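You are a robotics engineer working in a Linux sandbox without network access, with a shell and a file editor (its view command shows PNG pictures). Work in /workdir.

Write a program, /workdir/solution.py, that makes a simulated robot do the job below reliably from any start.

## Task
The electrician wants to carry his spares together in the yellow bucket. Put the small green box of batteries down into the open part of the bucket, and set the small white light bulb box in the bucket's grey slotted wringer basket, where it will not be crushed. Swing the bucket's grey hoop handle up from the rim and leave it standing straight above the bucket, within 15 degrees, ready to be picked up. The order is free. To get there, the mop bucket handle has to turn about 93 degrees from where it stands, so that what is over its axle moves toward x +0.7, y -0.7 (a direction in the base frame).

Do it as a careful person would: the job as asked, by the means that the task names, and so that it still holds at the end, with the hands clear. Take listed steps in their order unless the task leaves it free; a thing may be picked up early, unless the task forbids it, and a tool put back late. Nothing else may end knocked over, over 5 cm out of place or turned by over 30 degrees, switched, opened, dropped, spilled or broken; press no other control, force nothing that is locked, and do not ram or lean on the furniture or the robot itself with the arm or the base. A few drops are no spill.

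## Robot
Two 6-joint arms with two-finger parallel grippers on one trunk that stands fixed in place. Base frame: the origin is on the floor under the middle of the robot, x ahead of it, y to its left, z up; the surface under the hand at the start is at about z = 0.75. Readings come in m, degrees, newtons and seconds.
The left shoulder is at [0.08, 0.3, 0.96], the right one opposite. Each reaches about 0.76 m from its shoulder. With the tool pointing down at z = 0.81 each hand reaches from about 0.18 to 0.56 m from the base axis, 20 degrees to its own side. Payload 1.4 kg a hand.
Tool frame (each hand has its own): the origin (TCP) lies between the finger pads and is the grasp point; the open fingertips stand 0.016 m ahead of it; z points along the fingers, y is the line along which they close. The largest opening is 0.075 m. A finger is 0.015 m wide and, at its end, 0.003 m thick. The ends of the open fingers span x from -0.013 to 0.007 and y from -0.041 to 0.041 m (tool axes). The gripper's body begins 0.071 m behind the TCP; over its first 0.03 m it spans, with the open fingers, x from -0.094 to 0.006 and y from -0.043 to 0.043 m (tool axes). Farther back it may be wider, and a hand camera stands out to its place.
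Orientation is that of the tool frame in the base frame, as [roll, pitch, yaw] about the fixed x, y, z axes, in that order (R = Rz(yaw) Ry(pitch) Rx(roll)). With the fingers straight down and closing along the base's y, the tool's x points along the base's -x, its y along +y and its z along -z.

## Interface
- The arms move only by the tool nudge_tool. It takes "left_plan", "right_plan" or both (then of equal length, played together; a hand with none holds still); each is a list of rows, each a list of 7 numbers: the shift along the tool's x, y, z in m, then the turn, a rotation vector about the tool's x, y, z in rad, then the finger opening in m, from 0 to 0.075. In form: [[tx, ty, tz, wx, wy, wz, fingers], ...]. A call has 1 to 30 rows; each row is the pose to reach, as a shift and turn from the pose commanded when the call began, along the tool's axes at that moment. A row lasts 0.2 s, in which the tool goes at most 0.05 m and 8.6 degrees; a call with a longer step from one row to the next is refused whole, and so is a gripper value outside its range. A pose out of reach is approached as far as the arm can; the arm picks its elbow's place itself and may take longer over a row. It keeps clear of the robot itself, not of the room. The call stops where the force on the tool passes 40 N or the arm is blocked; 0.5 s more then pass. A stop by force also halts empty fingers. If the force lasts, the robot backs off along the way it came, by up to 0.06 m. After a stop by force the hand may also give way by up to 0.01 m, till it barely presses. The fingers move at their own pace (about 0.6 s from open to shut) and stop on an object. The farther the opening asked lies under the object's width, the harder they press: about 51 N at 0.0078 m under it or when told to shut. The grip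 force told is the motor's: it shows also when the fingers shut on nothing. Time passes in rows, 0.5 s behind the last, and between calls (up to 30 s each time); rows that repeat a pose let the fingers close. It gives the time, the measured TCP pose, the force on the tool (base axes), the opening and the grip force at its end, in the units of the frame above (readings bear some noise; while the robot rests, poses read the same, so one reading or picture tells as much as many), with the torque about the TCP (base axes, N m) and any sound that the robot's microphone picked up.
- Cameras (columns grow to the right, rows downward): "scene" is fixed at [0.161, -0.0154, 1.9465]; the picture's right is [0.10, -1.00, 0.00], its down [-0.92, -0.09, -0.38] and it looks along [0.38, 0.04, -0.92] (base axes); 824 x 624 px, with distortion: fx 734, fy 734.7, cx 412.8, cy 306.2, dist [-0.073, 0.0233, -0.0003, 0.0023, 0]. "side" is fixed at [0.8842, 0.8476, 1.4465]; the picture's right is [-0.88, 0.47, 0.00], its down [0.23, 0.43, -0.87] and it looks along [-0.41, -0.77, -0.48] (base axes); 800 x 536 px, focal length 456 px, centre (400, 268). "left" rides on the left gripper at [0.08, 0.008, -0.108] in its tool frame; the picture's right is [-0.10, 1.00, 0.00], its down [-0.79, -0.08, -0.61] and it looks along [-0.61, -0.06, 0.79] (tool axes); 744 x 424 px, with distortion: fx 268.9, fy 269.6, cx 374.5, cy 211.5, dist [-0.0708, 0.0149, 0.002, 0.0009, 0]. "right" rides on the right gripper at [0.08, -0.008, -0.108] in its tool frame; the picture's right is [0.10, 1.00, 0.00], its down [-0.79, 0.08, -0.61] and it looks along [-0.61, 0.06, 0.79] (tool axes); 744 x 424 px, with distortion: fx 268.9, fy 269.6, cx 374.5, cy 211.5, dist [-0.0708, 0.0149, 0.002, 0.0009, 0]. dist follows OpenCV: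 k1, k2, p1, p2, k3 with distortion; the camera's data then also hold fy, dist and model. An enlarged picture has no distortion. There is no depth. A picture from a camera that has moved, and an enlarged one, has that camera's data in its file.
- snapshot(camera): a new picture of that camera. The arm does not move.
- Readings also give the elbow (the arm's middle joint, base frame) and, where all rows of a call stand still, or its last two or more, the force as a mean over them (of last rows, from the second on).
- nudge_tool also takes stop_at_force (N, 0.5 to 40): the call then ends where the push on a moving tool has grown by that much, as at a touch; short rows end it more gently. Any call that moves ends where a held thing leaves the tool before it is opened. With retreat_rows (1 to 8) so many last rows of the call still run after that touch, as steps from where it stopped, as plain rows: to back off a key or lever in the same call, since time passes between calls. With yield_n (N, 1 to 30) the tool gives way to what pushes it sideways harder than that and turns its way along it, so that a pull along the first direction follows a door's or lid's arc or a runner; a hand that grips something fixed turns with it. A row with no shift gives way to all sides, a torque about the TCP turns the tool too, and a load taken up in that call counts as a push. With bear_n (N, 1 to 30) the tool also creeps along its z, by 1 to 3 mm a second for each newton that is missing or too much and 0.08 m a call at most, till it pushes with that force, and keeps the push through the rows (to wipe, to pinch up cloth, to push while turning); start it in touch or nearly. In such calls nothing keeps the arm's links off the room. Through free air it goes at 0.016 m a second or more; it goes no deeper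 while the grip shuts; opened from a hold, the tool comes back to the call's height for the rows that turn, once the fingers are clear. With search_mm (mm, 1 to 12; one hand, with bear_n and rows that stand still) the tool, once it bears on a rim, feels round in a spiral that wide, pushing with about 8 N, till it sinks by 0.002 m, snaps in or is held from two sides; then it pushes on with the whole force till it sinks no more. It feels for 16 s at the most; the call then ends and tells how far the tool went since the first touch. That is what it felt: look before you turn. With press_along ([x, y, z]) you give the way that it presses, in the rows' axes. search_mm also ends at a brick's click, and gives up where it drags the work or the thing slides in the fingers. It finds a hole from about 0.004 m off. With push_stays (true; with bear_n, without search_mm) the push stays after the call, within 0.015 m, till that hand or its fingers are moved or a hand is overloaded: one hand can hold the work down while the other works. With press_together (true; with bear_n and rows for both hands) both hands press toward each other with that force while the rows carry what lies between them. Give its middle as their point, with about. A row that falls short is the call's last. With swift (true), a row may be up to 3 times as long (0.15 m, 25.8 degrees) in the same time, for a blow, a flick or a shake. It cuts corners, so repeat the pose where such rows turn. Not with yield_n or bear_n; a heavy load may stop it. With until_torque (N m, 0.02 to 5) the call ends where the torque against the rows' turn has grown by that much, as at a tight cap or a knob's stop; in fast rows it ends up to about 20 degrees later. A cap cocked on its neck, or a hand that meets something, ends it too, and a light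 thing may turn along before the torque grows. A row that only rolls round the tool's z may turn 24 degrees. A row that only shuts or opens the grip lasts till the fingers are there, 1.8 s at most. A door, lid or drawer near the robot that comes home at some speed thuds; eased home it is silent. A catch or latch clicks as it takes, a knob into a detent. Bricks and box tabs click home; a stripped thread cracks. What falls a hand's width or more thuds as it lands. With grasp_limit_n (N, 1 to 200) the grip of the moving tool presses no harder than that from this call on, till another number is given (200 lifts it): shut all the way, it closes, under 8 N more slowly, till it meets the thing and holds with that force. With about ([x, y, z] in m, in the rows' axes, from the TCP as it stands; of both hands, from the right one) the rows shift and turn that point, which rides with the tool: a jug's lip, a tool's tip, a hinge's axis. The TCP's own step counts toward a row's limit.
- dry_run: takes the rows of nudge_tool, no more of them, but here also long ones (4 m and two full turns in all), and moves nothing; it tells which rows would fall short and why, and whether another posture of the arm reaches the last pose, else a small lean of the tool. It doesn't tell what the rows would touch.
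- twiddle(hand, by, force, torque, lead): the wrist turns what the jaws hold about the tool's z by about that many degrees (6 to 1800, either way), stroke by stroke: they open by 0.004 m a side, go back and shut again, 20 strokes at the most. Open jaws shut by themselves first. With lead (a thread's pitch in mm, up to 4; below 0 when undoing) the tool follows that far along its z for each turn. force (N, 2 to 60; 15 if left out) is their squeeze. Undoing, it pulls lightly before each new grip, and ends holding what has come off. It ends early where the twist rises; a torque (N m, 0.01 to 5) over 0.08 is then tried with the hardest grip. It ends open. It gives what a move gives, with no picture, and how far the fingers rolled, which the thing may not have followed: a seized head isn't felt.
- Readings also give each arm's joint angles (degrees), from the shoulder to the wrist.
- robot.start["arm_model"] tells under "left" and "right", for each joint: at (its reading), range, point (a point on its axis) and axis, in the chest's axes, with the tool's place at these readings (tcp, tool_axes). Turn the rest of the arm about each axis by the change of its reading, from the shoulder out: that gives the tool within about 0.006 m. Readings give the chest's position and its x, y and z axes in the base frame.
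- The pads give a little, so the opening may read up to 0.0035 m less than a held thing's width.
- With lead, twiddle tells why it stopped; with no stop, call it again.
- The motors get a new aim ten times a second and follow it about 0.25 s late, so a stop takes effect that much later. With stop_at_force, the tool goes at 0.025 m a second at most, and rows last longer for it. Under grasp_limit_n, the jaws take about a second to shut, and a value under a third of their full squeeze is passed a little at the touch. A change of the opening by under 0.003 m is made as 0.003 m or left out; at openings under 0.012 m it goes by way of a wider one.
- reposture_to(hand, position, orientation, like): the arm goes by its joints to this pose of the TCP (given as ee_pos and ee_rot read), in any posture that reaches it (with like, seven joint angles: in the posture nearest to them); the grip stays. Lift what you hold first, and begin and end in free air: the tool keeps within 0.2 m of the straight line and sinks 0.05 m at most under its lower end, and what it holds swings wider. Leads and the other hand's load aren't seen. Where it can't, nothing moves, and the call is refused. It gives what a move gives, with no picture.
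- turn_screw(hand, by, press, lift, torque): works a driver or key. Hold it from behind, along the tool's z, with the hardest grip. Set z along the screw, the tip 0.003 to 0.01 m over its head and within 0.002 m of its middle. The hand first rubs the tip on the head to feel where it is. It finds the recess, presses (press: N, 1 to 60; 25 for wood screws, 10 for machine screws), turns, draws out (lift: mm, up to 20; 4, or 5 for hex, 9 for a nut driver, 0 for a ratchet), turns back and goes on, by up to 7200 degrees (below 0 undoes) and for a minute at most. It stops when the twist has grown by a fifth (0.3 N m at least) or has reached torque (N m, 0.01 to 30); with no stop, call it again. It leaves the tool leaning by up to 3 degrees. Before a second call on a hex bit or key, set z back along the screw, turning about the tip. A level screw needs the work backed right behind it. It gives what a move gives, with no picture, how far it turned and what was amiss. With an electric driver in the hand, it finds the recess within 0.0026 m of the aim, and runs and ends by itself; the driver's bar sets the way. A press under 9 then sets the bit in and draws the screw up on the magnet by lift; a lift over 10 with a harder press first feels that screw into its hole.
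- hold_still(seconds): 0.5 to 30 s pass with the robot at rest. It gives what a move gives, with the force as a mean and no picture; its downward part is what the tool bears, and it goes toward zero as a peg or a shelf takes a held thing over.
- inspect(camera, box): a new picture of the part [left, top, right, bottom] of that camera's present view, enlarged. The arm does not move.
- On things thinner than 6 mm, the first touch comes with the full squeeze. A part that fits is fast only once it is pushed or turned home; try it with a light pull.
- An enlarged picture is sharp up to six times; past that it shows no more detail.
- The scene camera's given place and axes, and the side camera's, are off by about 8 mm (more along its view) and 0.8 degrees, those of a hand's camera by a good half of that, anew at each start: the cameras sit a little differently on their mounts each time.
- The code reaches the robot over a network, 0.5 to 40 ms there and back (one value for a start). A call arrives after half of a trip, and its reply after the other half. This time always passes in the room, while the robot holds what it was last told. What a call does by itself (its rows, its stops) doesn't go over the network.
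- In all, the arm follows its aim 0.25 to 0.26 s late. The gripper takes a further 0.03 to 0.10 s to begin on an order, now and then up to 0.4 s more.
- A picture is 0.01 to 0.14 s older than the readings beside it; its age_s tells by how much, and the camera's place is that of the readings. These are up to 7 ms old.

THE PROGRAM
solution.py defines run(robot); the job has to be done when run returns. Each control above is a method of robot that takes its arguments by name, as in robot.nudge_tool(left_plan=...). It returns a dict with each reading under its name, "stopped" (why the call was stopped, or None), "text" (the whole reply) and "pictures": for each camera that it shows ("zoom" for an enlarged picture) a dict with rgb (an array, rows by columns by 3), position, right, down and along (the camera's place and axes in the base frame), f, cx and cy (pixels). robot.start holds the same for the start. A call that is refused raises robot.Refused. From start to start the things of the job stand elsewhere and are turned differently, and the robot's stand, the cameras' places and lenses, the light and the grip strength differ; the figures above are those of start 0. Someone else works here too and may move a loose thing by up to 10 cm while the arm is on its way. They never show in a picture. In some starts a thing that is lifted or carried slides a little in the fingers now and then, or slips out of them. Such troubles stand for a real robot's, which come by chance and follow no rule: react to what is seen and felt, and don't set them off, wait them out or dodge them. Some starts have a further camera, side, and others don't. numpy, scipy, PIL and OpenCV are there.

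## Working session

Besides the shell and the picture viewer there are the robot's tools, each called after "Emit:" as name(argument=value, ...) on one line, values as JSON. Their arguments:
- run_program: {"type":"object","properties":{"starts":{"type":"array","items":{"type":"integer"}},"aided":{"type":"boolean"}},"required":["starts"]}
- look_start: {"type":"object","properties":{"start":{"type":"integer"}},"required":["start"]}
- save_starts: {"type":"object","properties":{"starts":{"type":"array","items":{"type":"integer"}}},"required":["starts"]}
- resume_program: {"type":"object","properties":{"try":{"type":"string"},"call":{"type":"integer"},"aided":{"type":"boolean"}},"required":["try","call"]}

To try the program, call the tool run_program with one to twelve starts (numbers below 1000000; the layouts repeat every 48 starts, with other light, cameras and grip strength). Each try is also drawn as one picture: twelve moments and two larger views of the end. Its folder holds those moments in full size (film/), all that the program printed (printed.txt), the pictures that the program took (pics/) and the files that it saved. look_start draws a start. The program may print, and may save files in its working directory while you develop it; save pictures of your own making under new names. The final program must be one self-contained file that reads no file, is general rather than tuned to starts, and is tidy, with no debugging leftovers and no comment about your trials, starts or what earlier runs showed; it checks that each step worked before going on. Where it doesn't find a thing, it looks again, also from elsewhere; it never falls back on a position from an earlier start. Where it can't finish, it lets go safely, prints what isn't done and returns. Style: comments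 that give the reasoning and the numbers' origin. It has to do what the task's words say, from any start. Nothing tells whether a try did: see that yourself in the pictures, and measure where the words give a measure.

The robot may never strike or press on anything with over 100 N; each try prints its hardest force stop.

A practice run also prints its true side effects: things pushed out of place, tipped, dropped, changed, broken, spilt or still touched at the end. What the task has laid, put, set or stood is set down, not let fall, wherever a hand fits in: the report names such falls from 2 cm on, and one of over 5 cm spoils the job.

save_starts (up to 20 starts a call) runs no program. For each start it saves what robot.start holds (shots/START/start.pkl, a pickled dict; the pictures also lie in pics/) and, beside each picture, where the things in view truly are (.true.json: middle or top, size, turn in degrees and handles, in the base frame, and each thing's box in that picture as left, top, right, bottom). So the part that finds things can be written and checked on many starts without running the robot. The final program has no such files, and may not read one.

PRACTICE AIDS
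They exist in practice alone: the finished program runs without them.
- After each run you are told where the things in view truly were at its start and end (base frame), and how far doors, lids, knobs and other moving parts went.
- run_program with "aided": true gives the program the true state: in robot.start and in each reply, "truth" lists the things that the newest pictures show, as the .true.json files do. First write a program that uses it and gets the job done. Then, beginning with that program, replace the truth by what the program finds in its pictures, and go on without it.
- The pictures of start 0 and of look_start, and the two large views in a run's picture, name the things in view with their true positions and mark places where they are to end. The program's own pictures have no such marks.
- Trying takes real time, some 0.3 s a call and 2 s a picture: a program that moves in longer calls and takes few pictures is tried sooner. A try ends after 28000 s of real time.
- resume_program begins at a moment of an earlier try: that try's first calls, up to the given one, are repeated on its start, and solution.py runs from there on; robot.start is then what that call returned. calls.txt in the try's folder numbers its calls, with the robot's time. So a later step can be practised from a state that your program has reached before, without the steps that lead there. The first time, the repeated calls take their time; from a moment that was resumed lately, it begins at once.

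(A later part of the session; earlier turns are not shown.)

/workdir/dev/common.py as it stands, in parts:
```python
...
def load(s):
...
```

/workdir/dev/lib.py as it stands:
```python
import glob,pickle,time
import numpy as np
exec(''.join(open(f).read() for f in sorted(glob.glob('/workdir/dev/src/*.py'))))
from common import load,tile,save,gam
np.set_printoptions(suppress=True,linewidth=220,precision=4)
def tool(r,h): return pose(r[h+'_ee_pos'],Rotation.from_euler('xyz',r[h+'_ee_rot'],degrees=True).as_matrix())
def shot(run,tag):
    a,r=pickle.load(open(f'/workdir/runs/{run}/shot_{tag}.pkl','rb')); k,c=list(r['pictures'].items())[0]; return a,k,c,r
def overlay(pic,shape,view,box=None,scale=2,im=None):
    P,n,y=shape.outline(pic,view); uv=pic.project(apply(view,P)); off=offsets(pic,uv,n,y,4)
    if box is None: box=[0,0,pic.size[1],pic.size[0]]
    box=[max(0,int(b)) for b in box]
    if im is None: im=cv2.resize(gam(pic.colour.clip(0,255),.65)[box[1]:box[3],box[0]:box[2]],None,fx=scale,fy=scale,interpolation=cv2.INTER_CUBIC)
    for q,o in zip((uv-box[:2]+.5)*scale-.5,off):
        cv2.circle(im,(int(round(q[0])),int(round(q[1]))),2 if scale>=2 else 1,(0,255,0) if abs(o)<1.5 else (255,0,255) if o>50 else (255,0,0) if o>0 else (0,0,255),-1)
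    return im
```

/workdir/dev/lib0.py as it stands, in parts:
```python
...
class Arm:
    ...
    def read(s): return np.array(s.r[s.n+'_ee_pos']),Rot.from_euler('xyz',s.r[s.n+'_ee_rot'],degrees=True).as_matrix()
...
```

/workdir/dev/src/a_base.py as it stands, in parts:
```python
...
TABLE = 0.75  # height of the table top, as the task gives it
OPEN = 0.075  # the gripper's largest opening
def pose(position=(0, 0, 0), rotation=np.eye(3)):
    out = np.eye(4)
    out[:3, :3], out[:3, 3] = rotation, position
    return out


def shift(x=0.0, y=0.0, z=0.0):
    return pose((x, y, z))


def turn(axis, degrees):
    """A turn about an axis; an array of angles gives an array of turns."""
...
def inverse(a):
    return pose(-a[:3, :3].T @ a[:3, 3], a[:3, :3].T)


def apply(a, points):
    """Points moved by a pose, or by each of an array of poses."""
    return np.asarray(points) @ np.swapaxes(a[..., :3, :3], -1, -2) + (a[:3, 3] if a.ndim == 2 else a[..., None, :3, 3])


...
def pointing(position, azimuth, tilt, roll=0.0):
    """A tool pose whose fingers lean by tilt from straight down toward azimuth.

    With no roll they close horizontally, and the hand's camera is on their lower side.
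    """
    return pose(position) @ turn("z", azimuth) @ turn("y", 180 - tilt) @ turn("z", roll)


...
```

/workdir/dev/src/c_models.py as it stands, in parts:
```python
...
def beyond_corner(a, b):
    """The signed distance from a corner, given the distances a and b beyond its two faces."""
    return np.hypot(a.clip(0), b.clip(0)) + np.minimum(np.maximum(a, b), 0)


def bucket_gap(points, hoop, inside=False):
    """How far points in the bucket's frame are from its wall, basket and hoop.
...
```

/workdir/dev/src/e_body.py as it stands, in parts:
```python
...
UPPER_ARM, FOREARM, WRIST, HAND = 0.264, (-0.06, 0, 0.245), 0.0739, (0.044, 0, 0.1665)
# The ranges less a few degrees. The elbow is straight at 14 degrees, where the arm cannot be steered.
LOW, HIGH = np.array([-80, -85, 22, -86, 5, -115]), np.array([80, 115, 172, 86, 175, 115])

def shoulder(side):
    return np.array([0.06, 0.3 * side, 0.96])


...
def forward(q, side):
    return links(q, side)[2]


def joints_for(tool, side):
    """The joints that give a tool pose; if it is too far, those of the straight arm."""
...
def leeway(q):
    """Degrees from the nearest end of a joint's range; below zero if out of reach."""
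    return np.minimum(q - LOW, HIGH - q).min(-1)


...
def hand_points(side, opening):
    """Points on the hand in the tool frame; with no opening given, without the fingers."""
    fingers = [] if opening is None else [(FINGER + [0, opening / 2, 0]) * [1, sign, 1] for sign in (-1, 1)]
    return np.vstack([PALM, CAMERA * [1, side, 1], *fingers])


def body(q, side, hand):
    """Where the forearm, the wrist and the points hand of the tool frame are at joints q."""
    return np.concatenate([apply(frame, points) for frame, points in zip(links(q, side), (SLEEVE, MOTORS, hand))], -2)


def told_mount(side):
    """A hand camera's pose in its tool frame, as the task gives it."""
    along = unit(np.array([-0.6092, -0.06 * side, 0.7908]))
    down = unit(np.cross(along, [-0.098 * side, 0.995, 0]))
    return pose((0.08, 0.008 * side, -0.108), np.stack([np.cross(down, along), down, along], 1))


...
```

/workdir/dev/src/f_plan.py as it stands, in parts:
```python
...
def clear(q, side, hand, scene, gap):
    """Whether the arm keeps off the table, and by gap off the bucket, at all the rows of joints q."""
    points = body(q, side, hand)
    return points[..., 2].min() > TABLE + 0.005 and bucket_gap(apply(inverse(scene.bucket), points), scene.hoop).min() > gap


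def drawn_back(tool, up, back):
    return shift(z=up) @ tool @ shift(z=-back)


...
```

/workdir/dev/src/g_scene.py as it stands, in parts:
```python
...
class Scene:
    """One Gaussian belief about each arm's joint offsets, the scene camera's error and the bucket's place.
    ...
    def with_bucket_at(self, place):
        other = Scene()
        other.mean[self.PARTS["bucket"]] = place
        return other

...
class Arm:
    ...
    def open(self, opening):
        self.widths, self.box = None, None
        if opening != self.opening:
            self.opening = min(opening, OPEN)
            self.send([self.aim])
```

```bash
cd /workdir/dev; cat > t40.py <<'E'
from lib import *
import pickle,re,collections
dr=pickle.load(open('../runs/014_start22/exp2.pkl','rb'))
H=hand_points(-1,OPEN); S=shoulder(-1)
rows=[]
for T,t in dr:
    ok='every row' in t; bad='no clear' in t
    q=joints_for(T,-1); P=body(q,-1,H); d=P-S; d[:,2]=d[:,2].clip(0); d=np.linalg.norm(d,axis=1); k=d.argmin()
    rows.append((d.min(),ok,bad,*(P[k]-S),*q[1:4],P[P[:,2]<0.9][:,0].min() if (P[:,2]<.9).any() else 1))
R=np.array(rows); R=R[np.argsort(R[:,0])]
print('ok closest',R[R[:,1]==1][:8,0])
for r in R[(R[:,1]==0)][-12:]: print(r.round(3))
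print('ok min x low',np.sort(R[R[:,1]==1][:,-1])[:10], 'max q3 ok',np.sort(R[R[:,1]==1][:,7])[-5:])
E
python t40.py | cut -c1-200
```

```text
ok closest [0.051  0.0566 0.0582 0.0618 0.0619 0.0627 0.0638 0.0641]
[  0.087   0.      1.      0.086   0.009  -0.009 -22.927 149.104  46.575   0.103]
[  0.088   0.      1.      0.088   0.005  -0.02  -38.815 156.349  37.152   0.101]
[  0.09    0.      1.      0.065   0.012   0.062 -26.708 169.746  11.555   0.14 ]
[  0.091   0.      1.      0.086   0.03   -0.082 -22.445 158.449  34.124   0.146]
[  0.096   0.      1.      0.072  -0.059   0.021 -29.64  165.966  27.353   0.12 ]
[  0.104   0.      1.      0.072   0.046   0.059 -18.483 166.793   6.591   0.126]
[  0.104   0.      1.      0.076  -0.022   0.067 -22.712 166.653  12.71    0.135]
[  0.111   0.      1.      0.054   0.069   0.069 -18.956 165.26  -20.112   0.13 ]
[  0.116   0.      1.      0.089   0.05    0.056 -16.284 164.001  -9.175   0.156]
[  0.123   0.      1.     -0.023   0.12   -0.064 -20.558 153.04   25.042   0.031]
[  0.135   0.      1.      0.08    0.107   0.016   4.581 125.742  43.818   0.137]
[  0.137   0.      1.      0.131   0.041  -0.029 -10.049 144.787  32.275   0.12 ]
ok min x low [0.0306 0.0873 0.0998 0.1102 0.1108 0.1141 0.1176 0.1216 0.123  0.1233] max q3 ok [163.6788 164.1079 164.4136 168.0957 169.1034]
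```

```bash
cd /workdir/dev; cat > t41.py <<'E'
from lib import *
import pickle,re,collections
from scipy.optimize import differential_evolution
dr=pickle.load(open('../runs/014_start22/exp2.pkl','rb'))
H=hand_points(-1,OPEN); S=shoulder(-1)
D=[]
for T,t in dr:
    ok='every row' in t; bad='no clear' in t
    if ok or bad: q=joints_for(T,-1); D.append((ok,q,body(q,-1,H)))
ok=np.array([d[0] for d in D]); Q=np.array([d[1] for d in D]); P=np.array([d[2] for d in D])
d=P-S; d[...,2]=d[...,2].clip(0); col=np.linalg.norm(d,axis=2).min(1)
elbow=np.array([apply(pose(S)@turn('z',q[0])@shift(x=.02)@turn('y',q[1]),[(0,0,z) for z in np.linspace(0,.2,11)]) for q in Q])
ua=np.linalg.norm(P[:,-len(H):,None]-elbow[:,None],axis=3).min((1,2))
for i in np.where(~ok&(col>.078))[0]:
    k=(P[i][:,0]+np.maximum(P[i][:,2]-.89,0)).argmin(); print('BAD col %.3f ua %.3f'%(col[i],ua[i]),P[i][k].round(3),Q[i].round())
print('ua ok',np.sort(ua[ok])[:10].round(3))
b=(P[...,0]+np.maximum(P[...,2]-.89,0)); 
for i in np.where(ok)[0][np.argsort(b.min(1)[ok])[:25]]: print('ok col %.3f ua %.3f'%(col[i],ua[i]),P[i][b[i].argmin()].round(3))
E
python t41.py | cut -c1-200
```

```text
BAD col 0.137 ua 0.124 [ 0.128 -0.093  0.876] [ 55. -10. 145.  32.  79. -40.]
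BAD col 0.088 ua 0.078 [ 0.101 -0.166  0.887] [ 47. -39. 156.  37.  68. -39.]
BAD col 0.135 ua 0.113 [ 0.137 -0.077  0.884] [ 61.   5. 126.  44.  89.  -8.]
BAD col 0.104 ua 0.089 [ 0.135 -0.394  0.841] [-16. -23. 167.  13.  55. -53.]
BAD col 0.091 ua 0.086 [ 0.116 -0.374  0.905] [  0. -22. 158.  34.  82. -40.]
BAD col 0.123 ua 0.114 [ 0.031 -0.158  0.896] [ 68. -21. 153.  25. 117.  48.]
BAD col 0.090 ua 0.076 [ 0.14  -0.217  0.857] [ 10. -27. 170.  12.  49. -54.]
BAD col 0.116 ua 0.121 [ 0.156 -0.215  0.86 ] [ 30. -16. 164.  -9. 126.  33.]
BAD col 0.104 ua 0.094 [ 0.126 -0.203  0.823] [ 33. -18. 167.   7. 136.  57.]
BAD col 0.111 ua 0.123 [ 0.13  -0.188  0.871] [ 52. -19. 165. -20. 100.   7.]
BAD col 0.085 ua 0.111 [ 0.143 -0.315  0.853] [ -1. -17. 164.  -6.  92.   3.]
BAD col 0.087 ua 0.076 [ 0.103 -0.196  0.879] [ 56. -23. 149.  47.  85. -34.]
BAD col 0.096 ua 0.076 [ 0.12  -0.403  0.858] [-36. -30. 166.  27.  38. -70.]
ua ok [0.036 0.041 0.046 0.047 0.048 0.048 0.048 0.049 0.049 0.05 ]
ok col 0.120 ua 0.106 [ 0.031 -0.161  0.9  ]
ok col 0.064 ua 0.060 [ 0.066 -0.364  0.905]
ok col 0.135 ua 0.119 [ 0.049 -0.145  0.925]
ok col 0.057 ua 0.058 [ 0.1   -0.341  0.872]
ok col 0.072 ua 0.072 [ 0.094 -0.237  0.903]
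ok col 0.116 ua 0.103 [ 0.066 -0.163  0.933]
ok col 0.051 ua 0.069 [ 0.11  -0.291  0.877]
ok col 0.123 ua 0.113 [ 0.095 -0.182  0.905]
ok col 0.066 ua 0.049 [-0.118 -0.314  1.119]
ok col 0.083 ua 0.085 [ 0.118 -0.22   0.888]
ok col 0.097 ua 0.080 [ 0.081 -0.419  0.931]
ok col 0.064 ua 0.075 [ 0.123 -0.288  0.882]
ok col 0.118 ua 0.122 [ 0.123 -0.2    0.875]
ok col 0.102 ua 0.094 [ 0.111 -0.211  0.903]
ok col 0.097 ua 0.088 [ 0.128 -0.394  0.872]
ok col 0.107 ua 0.091 [ 0.054 -0.191  0.965]
ok col 0.122 ua 0.123 [ 0.129 -0.2    0.89 ]
ok col 0.062 ua 0.055 [ 0.093 -0.18   0.928]
ok col 0.066 ua 0.057 [ 0.079 -0.363  0.941]
ok col 0.137 ua 0.132 [ 0.122 -0.17   0.9  ]
ok col 0.110 ua 0.096 [ 0.079 -0.166  0.944]
ok col 0.075 ua 0.071 [ 0.119 -0.254  0.906]
ok col 0.125 ua 0.106 [ 0.089 -0.179  0.936]
ok col 0.069 ua 0.069 [ 0.124 -0.275  0.902]
ok col 0.110 ua 0.108 [ 0.137 -0.221  0.885]
```

```bash
cd /workdir/dev; cat > t42.py <<'E'
from lib import *
import pickle
L=pickle.load(open('../runs/012_start41/log.pkl','rb'))
X=[]
for i,e in enumerate(L[:-1]):
    if e['name']!='nudge_tool' or 'left_plan' not in e['args']: continue
    a=L[i+1]['arms']['left']; b=e['arms']['left']
    if b['box']!='battery box': continue
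    q=a['read']; z=lambda q:(forward(q,1)@b['load'])[2,3]
    lever=np.array([(z(q+1e-3*k)-z(q))/np.radians(1e-3) for k in np.eye(6)])
    print(e['n'],len(e['args']['left_plan']),'lever',lever.round(2),'aim-read-lead',(a['aim']-q-b['lead']).round(2),'lead',b['lead'].round(1),'z %.3f'%z(q+e['mean'][:6]),e['reply']['left_wrist_force'])
E
OMP_NUM_THREADS=1 python t42.py | cut -c1-220; for s in 0 18 22; do grep -n -A12 "^.*handle battery" ../runs/012_start$s/printed.txt | grep -E "grip|follow" | tail -3 | cut -c1-200; done; python - <<'E'
import json;print([ (t['name'],{k:v for k,v in t.items() if k not in('name','box')}) for t in json.load(open('/workdir/shots/0/pics/000_scene.true.json')) if 'box' in t['name'] or 'bucket' in t['name']] if __import__('os').path.exists('/workdir/shots/0/pics/000_scene.true.json') else __import__('os').listdir('/workdir/shots/0'))
E
```

```text
219 6 lever [ 0.   -0.58 -0.39 -0.19 -0.    0.  ] aim-read-lead [ 0.14 -1.2  -0.85 -2.37  0.12  0.41] lead [-0.2 -0.6  0.5  0.5 -0.1 -0.3] z 0.807 [2.2, -0.2, -3.8]
220 24 lever [ 0.   -0.47 -0.36 -0.16 -0.03  0.02] aim-read-lead [ 0.03 -0.49 -0.58 -1.76  0.11  0.3 ] lead [ 0.2 -0.6 -0.5  0.5 -0.3  0.3] z 1.129 [5.0, -1.7, 1.9]
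222 1 lever [ 0.   -0.47 -0.36 -0.15 -0.03  0.02] aim-read-lead [-0.1  -0.28 -0.52 -2.22 -0.31  0.42] lead [0.2 0.6 0.5 0.5 0.3 0.3] z 1.120 [3.7, -1.3, 3.4]
223 3 lever [ 0.   -0.47 -0.35 -0.13 -0.03  0.02] aim-read-lead [ 0.11 -0.73 -1.16 -1.64 -0.19  0.17] lead [-0.2  0.6  0.5  0.5 -0.3  0.3] z 1.089 [-1.5, -0.3, -1.9]
224 1 lever [ 0.   -0.47 -0.35 -0.13 -0.03  0.02] aim-read-lead [ 0.   -0.4  -1.32 -1.42 -0.48  0.29] lead [ 0.2 -0.6 -0.5  0.5  0.3 -0.3] z 1.097 [0.4, 0.4, -4.1]
226 3 lever [ 0.   -0.47 -0.34 -0.11 -0.03  0.02] aim-read-lead [ 0.11 -0.48 -1.83 -1.09 -0.22  0.2 ] lead [-0.2  0.6  0.5  0.5 -0.3  0.3] z 1.067 [-6.5, 1.6, -7.3]
227 2 lever [ 0.   -0.47 -0.33 -0.1  -0.04  0.02] aim-read-lead [-0.09 -0.18 -1.94 -1.23 -0.33  0.17] lead [ 0.2  0.6  0.5  0.5 -0.3  0.3] z 1.046 [-9.6, 4.5, -9.2]
229 3 lever [ 0.   -0.47 -0.32 -0.08 -0.04  0.02] aim-read-lead [-0.02 -0.39 -1.52 -1.1  -0.57  0.08] lead [ 0.2  0.6  0.5  0.5 -0.3  0.3] z 1.019 [-10.8, 5.5, -9.4]
230 3 lever [ 0.   -0.47 -0.31 -0.07 -0.05  0.02] aim-read-lead [ 0.02 -0.41 -1.08 -1.12 -0.6  -0.01] lead [ 0.2  0.6  0.5  0.5 -0.3  0.3] z 0.994 [-4.6, 3.5, -3.5]
231 4 lever [ 0.   -0.47 -0.3  -0.06 -0.06  0.02] aim-read-lead [-0.05 -0.4  -0.89 -0.24 -0.88  0.29] lead [ 0.2  0.6  0.5 -0.5 -0.3 -0.3] z 0.969 [2.0, 0.4, 0.6]
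232 1 lever [ 0.   -0.47 -0.29 -0.05 -0.06  0.01] aim-read-lead [ 0.15 -0.71 -0.75 -1.07 -0.97  0.14] lead [-0.2  0.6  0.5  0.5 -0.3  0.3] z 0.965 [-1.0, 1.3, -1.2]
233 4 lever [ 0.   -0.47 -0.29 -0.04 -0.08  0.02] aim-read-lead [ 0.05 -0.28 -1.05  0.04 -1.2  -0.16] lead [-0.2  0.6  0.5 -0.5 -0.3  0.3] z 0.943 [0.2, -0.3, 0.1]
234 1 lever [ 0.   -0.46 -0.28 -0.03 -0.08  0.02] aim-read-lead [-0.   -0.58 -0.3  -0.76 -1.06  0.26] lead [-0.2  0.6 -0.5  0.5 -0.3 -0.3] z 0.941 [-3.7, 1.4, -2.9]
235 4 lever [ 0.   -0.47 -0.28 -0.02 -0.1   0.02] aim-read-lead [ 0.14 -0.62 -0.84  0.19 -1.21  0.47] lead [-0.2  0.6  0.1 -0.5 -0.3  0.3] z 0.908 [-8.2, 3.6, -2.7]
236 13 lever [ 0.   -0.47 -0.26 -0.01 -0.12  0.01] aim-read-lead [ 0.14 -0.2  -0.24 -0.46 -1.54 -0.01] lead [-0.2  0.6 -0.5  0.5 -0.3  0.3] z 0.887 [-3.7, 2.0, -2.3]
237 1 lever [ 0.   -0.47 -0.25 -0.   -0.12  0.01] aim-read-lead [ 0.18 -0.57 -1.09  0.56 -1.52  0.14] lead [-0.2  0.6  0.5 -0.5 -0.3 -0.3] z 0.875 [-8.1, 3.6, -2.3]
238 6 lever [ 0.   -0.47 -0.25 -0.   -0.12  0.  ] aim-read-lead [-0.04 -0.14 -0.45 -0.46 -1.29  0.3 ] lead [ 0.2  0.6 -0.5  0.5  0.3  0.3] z 0.857 [-6.1, 3.7, -1.9]
239 1 lever [ 0.   -0.48 -0.25 -0.   -0.12  0.  ] aim-read-lead [ 0.1  -0.32 -1.12  0.77 -1.05  0.1 ] lead [-0.2  0.6  0.5 -0.5  0.3  0.3] z 0.846 [-3.6, 1.1, -1.2]
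240 2 lever [ 0.   -0.48 -0.26 -0.01 -0.11  0.  ] aim-read-lead [ 0.12  0.3  -1.05  1.16 -1.15  0.16] lead [ 0.2  0.6 -0.5 -0.5  0.3  0.3] z 0.831 [-1.8, 2.1, -0.3]
241 1 lever [ 0.   -0.47 -0.24  0.01 -0.11  0.  ] aim-read-lead [ 0.07 -0.69 -0.23 -0.78 -1.25  0.26] lead [ 0.2  0.6  0.1  0.5 -0.3  0.3] z 0.820 [-10.6, 5.6, -1.7]
242 4 lever [ 0.   -0.49 -0.26 -0.01 -0.09  0.  ] aim-read-lead [ 0.05 -0.67 -0.82 -0.05 -0.77  0.25] lead [ 0.2  0.2  0.5 -0.5  0.3 -0.1] z 0.805 [0.7, 1.7, -0.5]
243 2 lever [ 0.   -0.49 -0.26 -0.01 -0.09  0.  ] aim-read-lead [ 0.03 -0.3  -0.69 -0.51 -0.78  0.13] lead [ 0.2  0.6  0.5 -0.5  0.3 -0.1] z 0.805 [-6.4, 4.7, -1.7]
244 3 lever [ 0.   -0.49 -0.26 -0.01 -0.09  0.  ] aim-read-lead [ 0.13  0.5  -0.8  -0.03 -0.3  -0.09] lead [0. 0. 0. 0. 0. 0.] z 0.804 [-10.7, 6.3, -0.9]
197- 242.2 #168    grip (20, np.float64(0.032), np.float64(0.045)) True w 0.0403
198- 243.9 #169    follow l err [-10.4   1.1 -27.9] 3.3deg sag [10. -4. 33.] q [  6.  75.  38.  13. 129.  21.] F [-5.1, 1.7, -2.7] w 0.0403
201- 249.8 #170   follow l err [-2.  -0.3 13.4] 2.1deg sag [-0. -2. 17.] q [22. 29. 36. 72. 88. 43.] F [10.9, -3.6, 6.3] w 0.0403
155- 196.8 #126    grip (20, np.float64(0.032), np.float64(0.045)) True w 0.0403
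156- 198.5 #127    follow l err [-10.2   0.2 -33.9] 4.1deg sag [ 9.  3. 34.] q [ -8.  78.  34.  22.  49. -27.] F [-2.3, -1.8, -4.4] w 0.0400
159- 206.2 #129   follow l err [-5.   1.6 11.3] 1.5deg sag [ 1. -3. 21.] q [16. 32. 33. 70. 87. 44.] F [-1.2, 1.1, -3.8] w 0.0400
193- 374.9 #172    grip (20, np.float64(0.032), np.float64(0.045)) True w 0.0400
194- 376.6 #173    follow l err [ -8.1   0.6 -25.2] 2.7deg sag [10.  3. 35.] q [-16.  77.  28.  39.  40. -45.] F [-8.3, -3.0, -3.7] w 0.0400
197- 384.4 #175   follow l err [-2.2 -0.6 14.9] 1.5deg sag [-3. -1. 15.] q [25. 27. 39. 72. 86. 43.] F [6.8, -2.1, 3.6] w 0.0400Traceback (most recent call last):
  File "<stdin>", line 1, in <module>
TypeError: string indices must be integers, not 'str'
```

```bash
cd /workdir/dev; cp -r src src_v012; python - <<'E'
import re
def sub(f,a,b):
    s=open('src/'+f).read(); assert s.count(a)==1,(f,a,s.count(a)); open('src/'+f,'w').write(s.replace(a,b))
sub('e_body.py','''# The ranges less a few degrees. The elbow is straight at 14 degrees, where the arm cannot be steered.
LOW, HIGH = np.array([-80, -85, 22, -86, 5, -115]), np.array([80, 115, 172, 86, 175, 115])''','''# The ranges less a few degrees. The elbow is straight at 14 degrees, where the arm cannot be steered,
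# and from 164 degrees on the hand may meet the upper arm.
LOW, HIGH = np.array([-80, -85, 22, -86, 5, -115]), np.array([80, 115, 165, 86, 175, 115])''')
sub('e_body.py','''def told_mount(side):''','''def own_gap(points, side):
    """How far points are from the shoulder's motor and the beam under it, as dry_run maps them."""
    x, y, z = np.moveaxis(points - shoulder(side), -1, 0)
    return np.minimum(np.sqrt(x ** 2 + y ** 2 + z.clip(0) ** 2) - 0.075, beyond_corner(x - 0.075, z + 0.06))


def told_mount(side):''')
sub('f_plan.py','''    """Whether the arm keeps off the table, and by gap off the bucket, at all the rows of joints q."""
    points = body(q, side, hand)
    return points[..., 2].min() > TABLE + 0.005 and bucket_gap(apply(inverse(scene.bucket), points), scene.hoop).min() > gap''','''    """Whether the arm keeps off the table and the robot, and by gap off the bucket, at all the rows of joints q."""
    points = body(q, side, hand)
    return (points[..., 2].min() > TABLE + 0.005 and own_gap(points, side).min() > 0.012
            and bucket_gap(apply(inverse(scene.bucket), points), scene.hoop).min() > gap)''')
E
cat > t43.py <<'E'
from lib import *
import collections
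print(collections.Counter((tuple(np.round(load(k)[1]['bulb box']['centre'][:2],3)),load(k)[1]['bulb box']['yaw']) for k in range(48)))
sc=Scene().with_bucket_at([.542,-.059,45]); H=hand_points(-1,OPEN)
for c in [(0.278,-0.186),(0.313,-0.222),(.24,-.22),(.21,-.26)]:
  print(c)
  for az in (45,57,33,-45,-33,135,123):
    out=[]
    for tilt in (0,8,16,24,32,40):
      T=pointing(np.r_[c,.832]-.007*turn('z',az)[:3,0],az,tilt); s=''
      for U in (T,drawn_back(T,.015,.07),drawn_back(T,.06,.01)):
        q=joints_for(U,-1); P=body(q,-1,H); s+='%3.0f/%-3.0f'%(own_gap(P,-1).min()*1e3,leeway(q))
      out.append(s)
    print('  az',az,' | '.join(out))
E
OMP_NUM_THREADS=1 python t43.py | cut -c1-420
```

```text
Counter({((np.float64(0.314), np.float64(-0.151)), 45.0): 17, ((np.float64(0.349), np.float64(-0.116)), 45.0): 8, ((np.float64(0.278), np.float64(-0.186)), 45.0): 8, ((np.float64(0.349), np.float64(-0.186)), 45.0): 6, ((np.float64(0.314), np.float64(-0.222)), 45.0): 6, ((np.float64(0.384), np.float64(-0.151)), 45.0): 3})
(0.278, -0.186)
  az 45  68/38  87/25  81/28  |  54/31  61/32  61/35  |  43/24  36/33  44/34  |  34/16  17/25  32/27  |  28/9    5/18  25/20  |  25/2   -0/10  20/13 
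  az 57  82/37 100/25  94/28  |  72/31  79/31  78/35  |  64/24  61/34  66/34  |  58/18  49/27  57/28  |  54/11  44/20  53/22  |  51/5   37/14  51/16 
  az 33  60/38  81/25  74/28  |  45/31  51/32  53/36  |  31/23  22/33  33/33  |  15/16  -4/24  17/26  |   8/8  -22/16   8/19  |   4/0  -34/8    2/12 
  az -45  70/33 104/25 102/29  |  55/30  97/27  99/30  |  36/28  88/27  87/31  |  23/27  71/26  68/31  |  17/26  47/19  49/28  |  13/23  22/9   27/21 
  az -33  62/34 109/25 108/29  |  45/31 101/28 100/32  |  25/27  90/30  81/34  |   6/24  69/31  62/34  |  -1/22  46/30  42/32  |  -5/20  22/22  22/30 
  az 135  38/16  83/16  70/16  |  44/10 100/8   85/10  |  53/5  104/0   96/4   |  64/-2 109/-7 101/-3  |  76/-8 116/-15106/-9  |  87/-16125/-23110/-17
  az 123  44/28  86/25  74/28  |  49/23  99/20  87/22  |  56/17 107/12  94/16  |  65/11 113/4   99/10  |  75/4  115/-5 103/2   |  84/-4 118/-13105/-5 
(0.313, -0.222)
  az 45  97/42 114/25 109/28  |  87/35  92/31  92/35  |  78/28  73/38  79/38  |  69/21  59/30  70/31  |  63/15  51/22  64/25  |  60/8   38/15  61/18 
  az 57 116/41 131/25 126/28  | 108/35 115/30 114/34  | 101/29 102/36 105/39  |  93/23  94/32  99/33  |  89/18  87/27  96/28  |  86/13  67/21  86/23 
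  az 33  85/43 103/24  97/28  |  71/35  75/32  77/35  |  59/28  50/37  60/37  |  50/20  29/28  47/30  |  43/13  16/20  39/23  |  39/5    8/11  34/15 
  az -45 101/39 130/25 129/28  |  84/35 121/28 125/32  |  68/31 110/30 108/34  |  58/28  86/32  88/37  |  52/26  60/32  68/36  |  48/24  31/24  51/34 
  az -33  92/40 132/25 128/28  |  72/35 121/29 118/33  |  54/30 101/33  99/37  |  41/25  76/35  79/35  |  34/21  51/31  56/31  |  30/18  24/27  35/27 
  az 135  73/5  102/5   94/5   |  79/-0 108/-2 104/-1  |  88/-6 117/-9 109/-6  |  98/-12127/-16115/-12 | 109/-17139/-23122/-18 | 120/-24152/-29130/-25
  az 123  79/17 108/17  99/17  |  84/12 120/10 111/12  |  90/6  123/2  120/6   |  99/0  128/-5 122/-1  | 108/-6 134/-13125/-7  | 117/-13142/-20129/-14
(0.24, -0.22)
  az 45  25/27  50/25  43/28  |  14/20  28/29  25/31  |   6/14   8/26   9/25  |   0/8   -4/20  -1/20  | -10/1   -7/14  -5/14  | -13/-5  -7/9   -6/9  
  az 57  43/26  63/25  57/28  |  36/20  48/28  45/31  |  32/15  36/27  36/26  |  20/9   30/21  30/21  |  16/4   20/17  29/17  |  13/-1   6/13  27/12 
  az 33  13/27  43/25  33/28  |  -2/20  14/30  11/31  | -14/13 -14/25  -9/25  | -23/7  -38/19 -26/19  | -30/0  -47/12 -34/13  | -34/-7 -46/6  -38/7  
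  az -45  42/22  61/24  60/28  |  26/20  54/25  56/29  |   8/18  50/25  53/29  |  -2/16  45/24  51/28  | -20/16  35/16  40/27  | -25/16  22/4   21/19 
  az -33  38/24  65/24  65/28  |  22/20  54/26  58/30  |   7/17  44/27  53/28  | -10/14  37/27  48/25  | -22/11  32/25  40/23  | -42/10  22/17  21/21 
  az 135  -0/15  49/15  48/15  |   6/8   50/5   48/7   |  19/0   54/-5  50/-0  |  31/-7  61/-14 53/-8  |  44/-15 71/-22 58/-16 |  54/-22 82/-29 64/-23
  az 123   6/19  58/23  50/27  |  11/20  66/17  55/19  |  21/12  64/7   60/12  |  32/5   64/-3  63/4   |  43/-3  68/-12 64/-5  |  52/-12 73/-21 65/-13
(0.21, -0.26)
  az 45   3/17  28/22  20/26  |   0/12  14/25   9/24  |   0/7    6/21   2/20  | -10/2   -4/17  -0/16  | -25/-2 -21/14  -0/12  | -42/-6 -35/11  -7/9  
  az 57  16/17  33/22  33/26  |  12/12  20/24  26/24  |   7/8    4/22  18/21  |   0/4   -9/19  11/18  | -14/1  -20/17   4/15  | -17/-2 -27/15  -3/13 
  az 33 -17/18  16/23   6/26  | -25/12  -5/25  -9/24  | -29/6  -21/21 -22/20  | -30/1  -27/16 -28/15  | -30/-4 -25/12 -30/11  | -46/-9 -41/9  -30/7  
  az -45  22/15  23/21  22/25  |  16/12  12/22  16/24  |   7/9    4/21  11/22  | -10/7   -1/19   7/20  | -28/6   -2/16   4/19  | -42/6   -0/0    1/18 
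  az -33  21/16  31/22  30/26  |  21/12  16/23  22/24  |   7/8    2/23  15/21  | -10/5   -9/20   8/19  | -28/2  -16/18   2/16  | -47/1  -20/11  -3/14 
  az 135 -11/8   -0/8   -2/8   |  -2/-1   3/-4  -1/-1  |  -1/-9  11/-15  2/-10 |   1/-17 23/-24  9/-18 |   6/-25 37/-32 17/-26 |  13/-32 52/-38 27/-33
  az 123 -11/10  20/18  19/21  |   2/11  17/8   16/11  |  13/3   18/-4  15/2   |  11/-7  23/-15 17/-8  |  11/-15 31/-24 20/-17 |  13/-24 42/-32 25/-25
```

View /workdir/runs/012_start41/film.png

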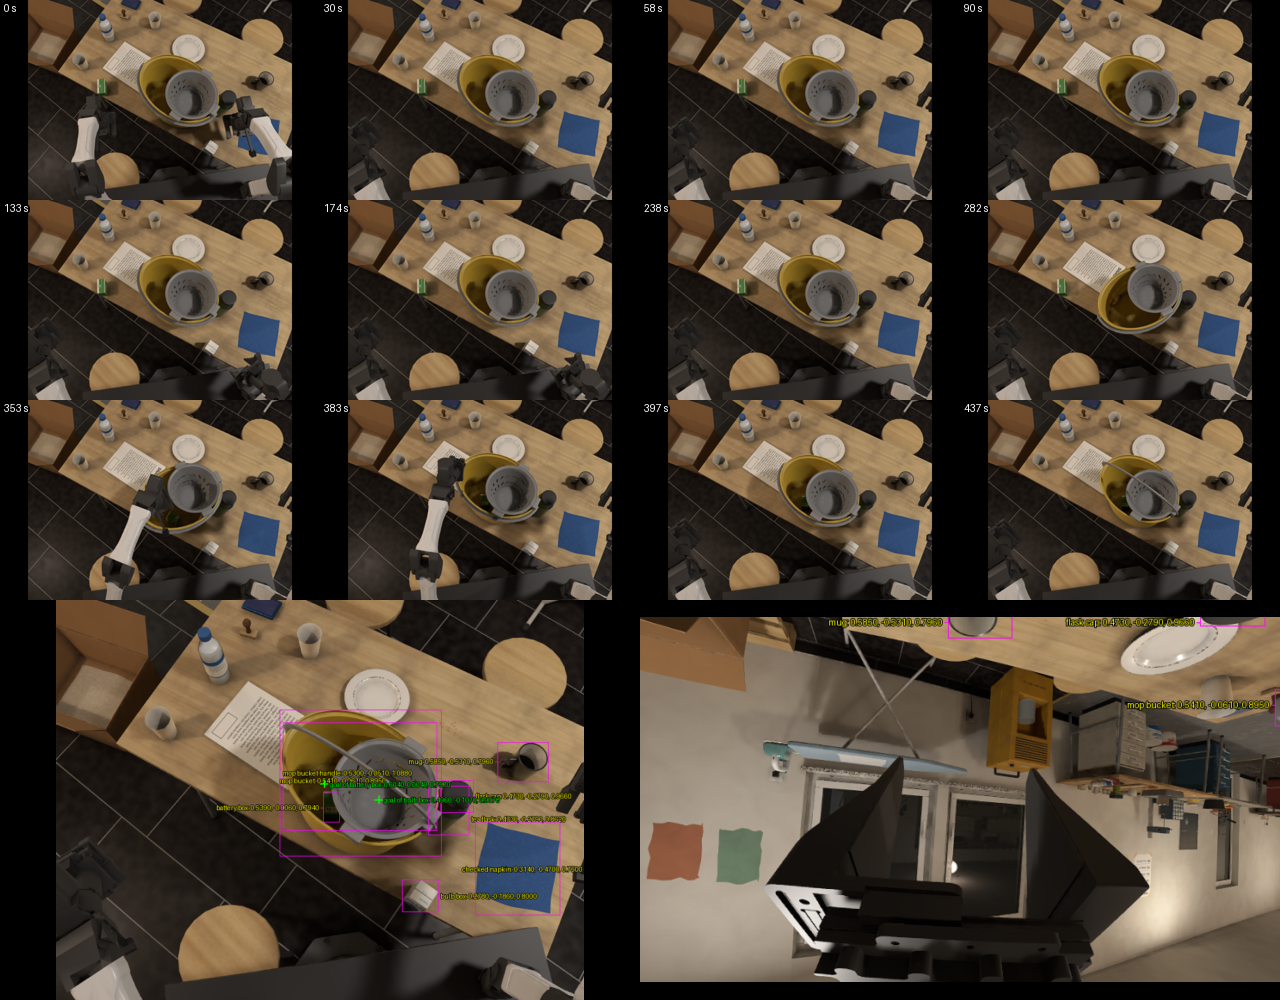

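```bash
cd /workdir/dev; cat t37.py; sed -n 1,30p t34.py
```

```text
exec(open('t34.py').read().split('for D in')[0])
def solve(D,psi,lo,floor,need=.006,n=8):
    place=np.r_[shoulder(1)[:2]+D*np.array([np.cos(-.6),np.sin(-.6)]),np.degrees(-.6)+psi]; into=inverse(standing(place))
    pts=BATTERY.surface(lo); hand=np.vstack([hand_points(1,.047),pts]); out=[]
    def f(q):
        P=apply(into,body(q,1,hand)); gap=least(bucket_gap(P,93,True)); low=least(P[...,-len(pts):,2]); at=into@forward(q,1)@lo; c=at[...,:2,3]+.04*at[...,:2,0]
        return ((need-gap).clip(0)/.001)**2+((low-floor)/.002)**2+(((c-[.09,0])/[.015,.04])**2).sum(-1)+((.9+at[...,2,0]).clip(0)/.02)**2
    for k in range(n):
        q=np.clip(joints_for(standing(place)@WAY_DOWN[-1],1)+rng.normal(size=6)*[1,4,6,6,8,10],LOW+[4,4,10,4,4,4],HIGH-4)[None]
        for _ in range(3): q=optimised(q,f)
        q=q[0]; P=apply(into,body(q,1,hand)); T=into@forward(q,1); at=T@lo
        out.append((float(f(q)),at[:2,3]+.04*at[:2,0],bucket_gap(P,93,True).min(),q.round(),heading(T[:3,0]),np.degrees(np.arccos(-at[2,0])),T[:3,3]))
    return min(out,key=lambda o:o[0])
for D in (.6,.55):
 for floor in (.754,.77,.794):
  for psi in (130,140,150):
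    print(D,floor,psi,'%.1f foot %s gap %.4f q %s cam %.0f lean %.0f tcp %s'%solve(D,psi,mkload(60,.012,.018),floor),flush=True)
from lib import *
import sys
from scipy.optimize import minimize
np.set_printoptions(suppress=True,linewidth=200,precision=3)
def mkload(tilt,inset=.018,depth=.018):
    at=shift(0,0,.78); T=pointing(at[:3,3]-np.array([.04-inset,0,0])+(.03-depth)*UP,0,tilt); return inverse(T)@at
rng=np.random.default_rng(0)
def solve(D,psi,load,n=14,need=.007):
    place=np.r_[shoulder(1)[:2]+D*np.array([np.cos(-.6),np.sin(-.6)]),np.degrees(-.6)+psi]; into=inverse(standing(place))
    pts=BATTERY.surface(load); hand=np.vstack([hand_points(1,.047),pts]); out=[]
    def f(q):
        P=apply(into,body(q,1,hand)); gap=least(bucket_gap(P,93,True)); low=least(P[...,-len(pts):,2]); c=(into@forward(q,1)@load)[...,:2,3]
        return ((need-gap).clip(0)/.001)**2+((low-.754)/.002)**2+(((c-[.09,0])/[.02,.03])**2).sum(-1)
    for k in range(n):
        g=pointing((.07,rng.uniform(-.04,.04),.83),psi*-1+rng.uniform(-40,40),rng.uniform(5,25),rng.uniform(-180,180))
        q=np.clip(joints_for(standing(place)@g,1),LOW+[4,4,10,4,4,4],HIGH-4)[None]
        for _ in range(3): q=optimised(q,f)
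        q=q[0]; P=apply(into,body(q,1,hand)); T=into@forward(q,1)
        out.append((float(f(q)),(T@load)[:2,3],bucket_gap(P,93,True).min(),q.round(),heading(T[:3,0])))
    out.sort(key=lambda o:o[0]); return out
for D in (.58,.5):
  for psi in (90,120,146,165,180,-160,-130):
    o=solve(D,psi,mkload(58))
    print(D,psi,*['%.1f uv %s gap %.4f q %s cam %.0f |'%x for x in o[:1]],flush=True)
```

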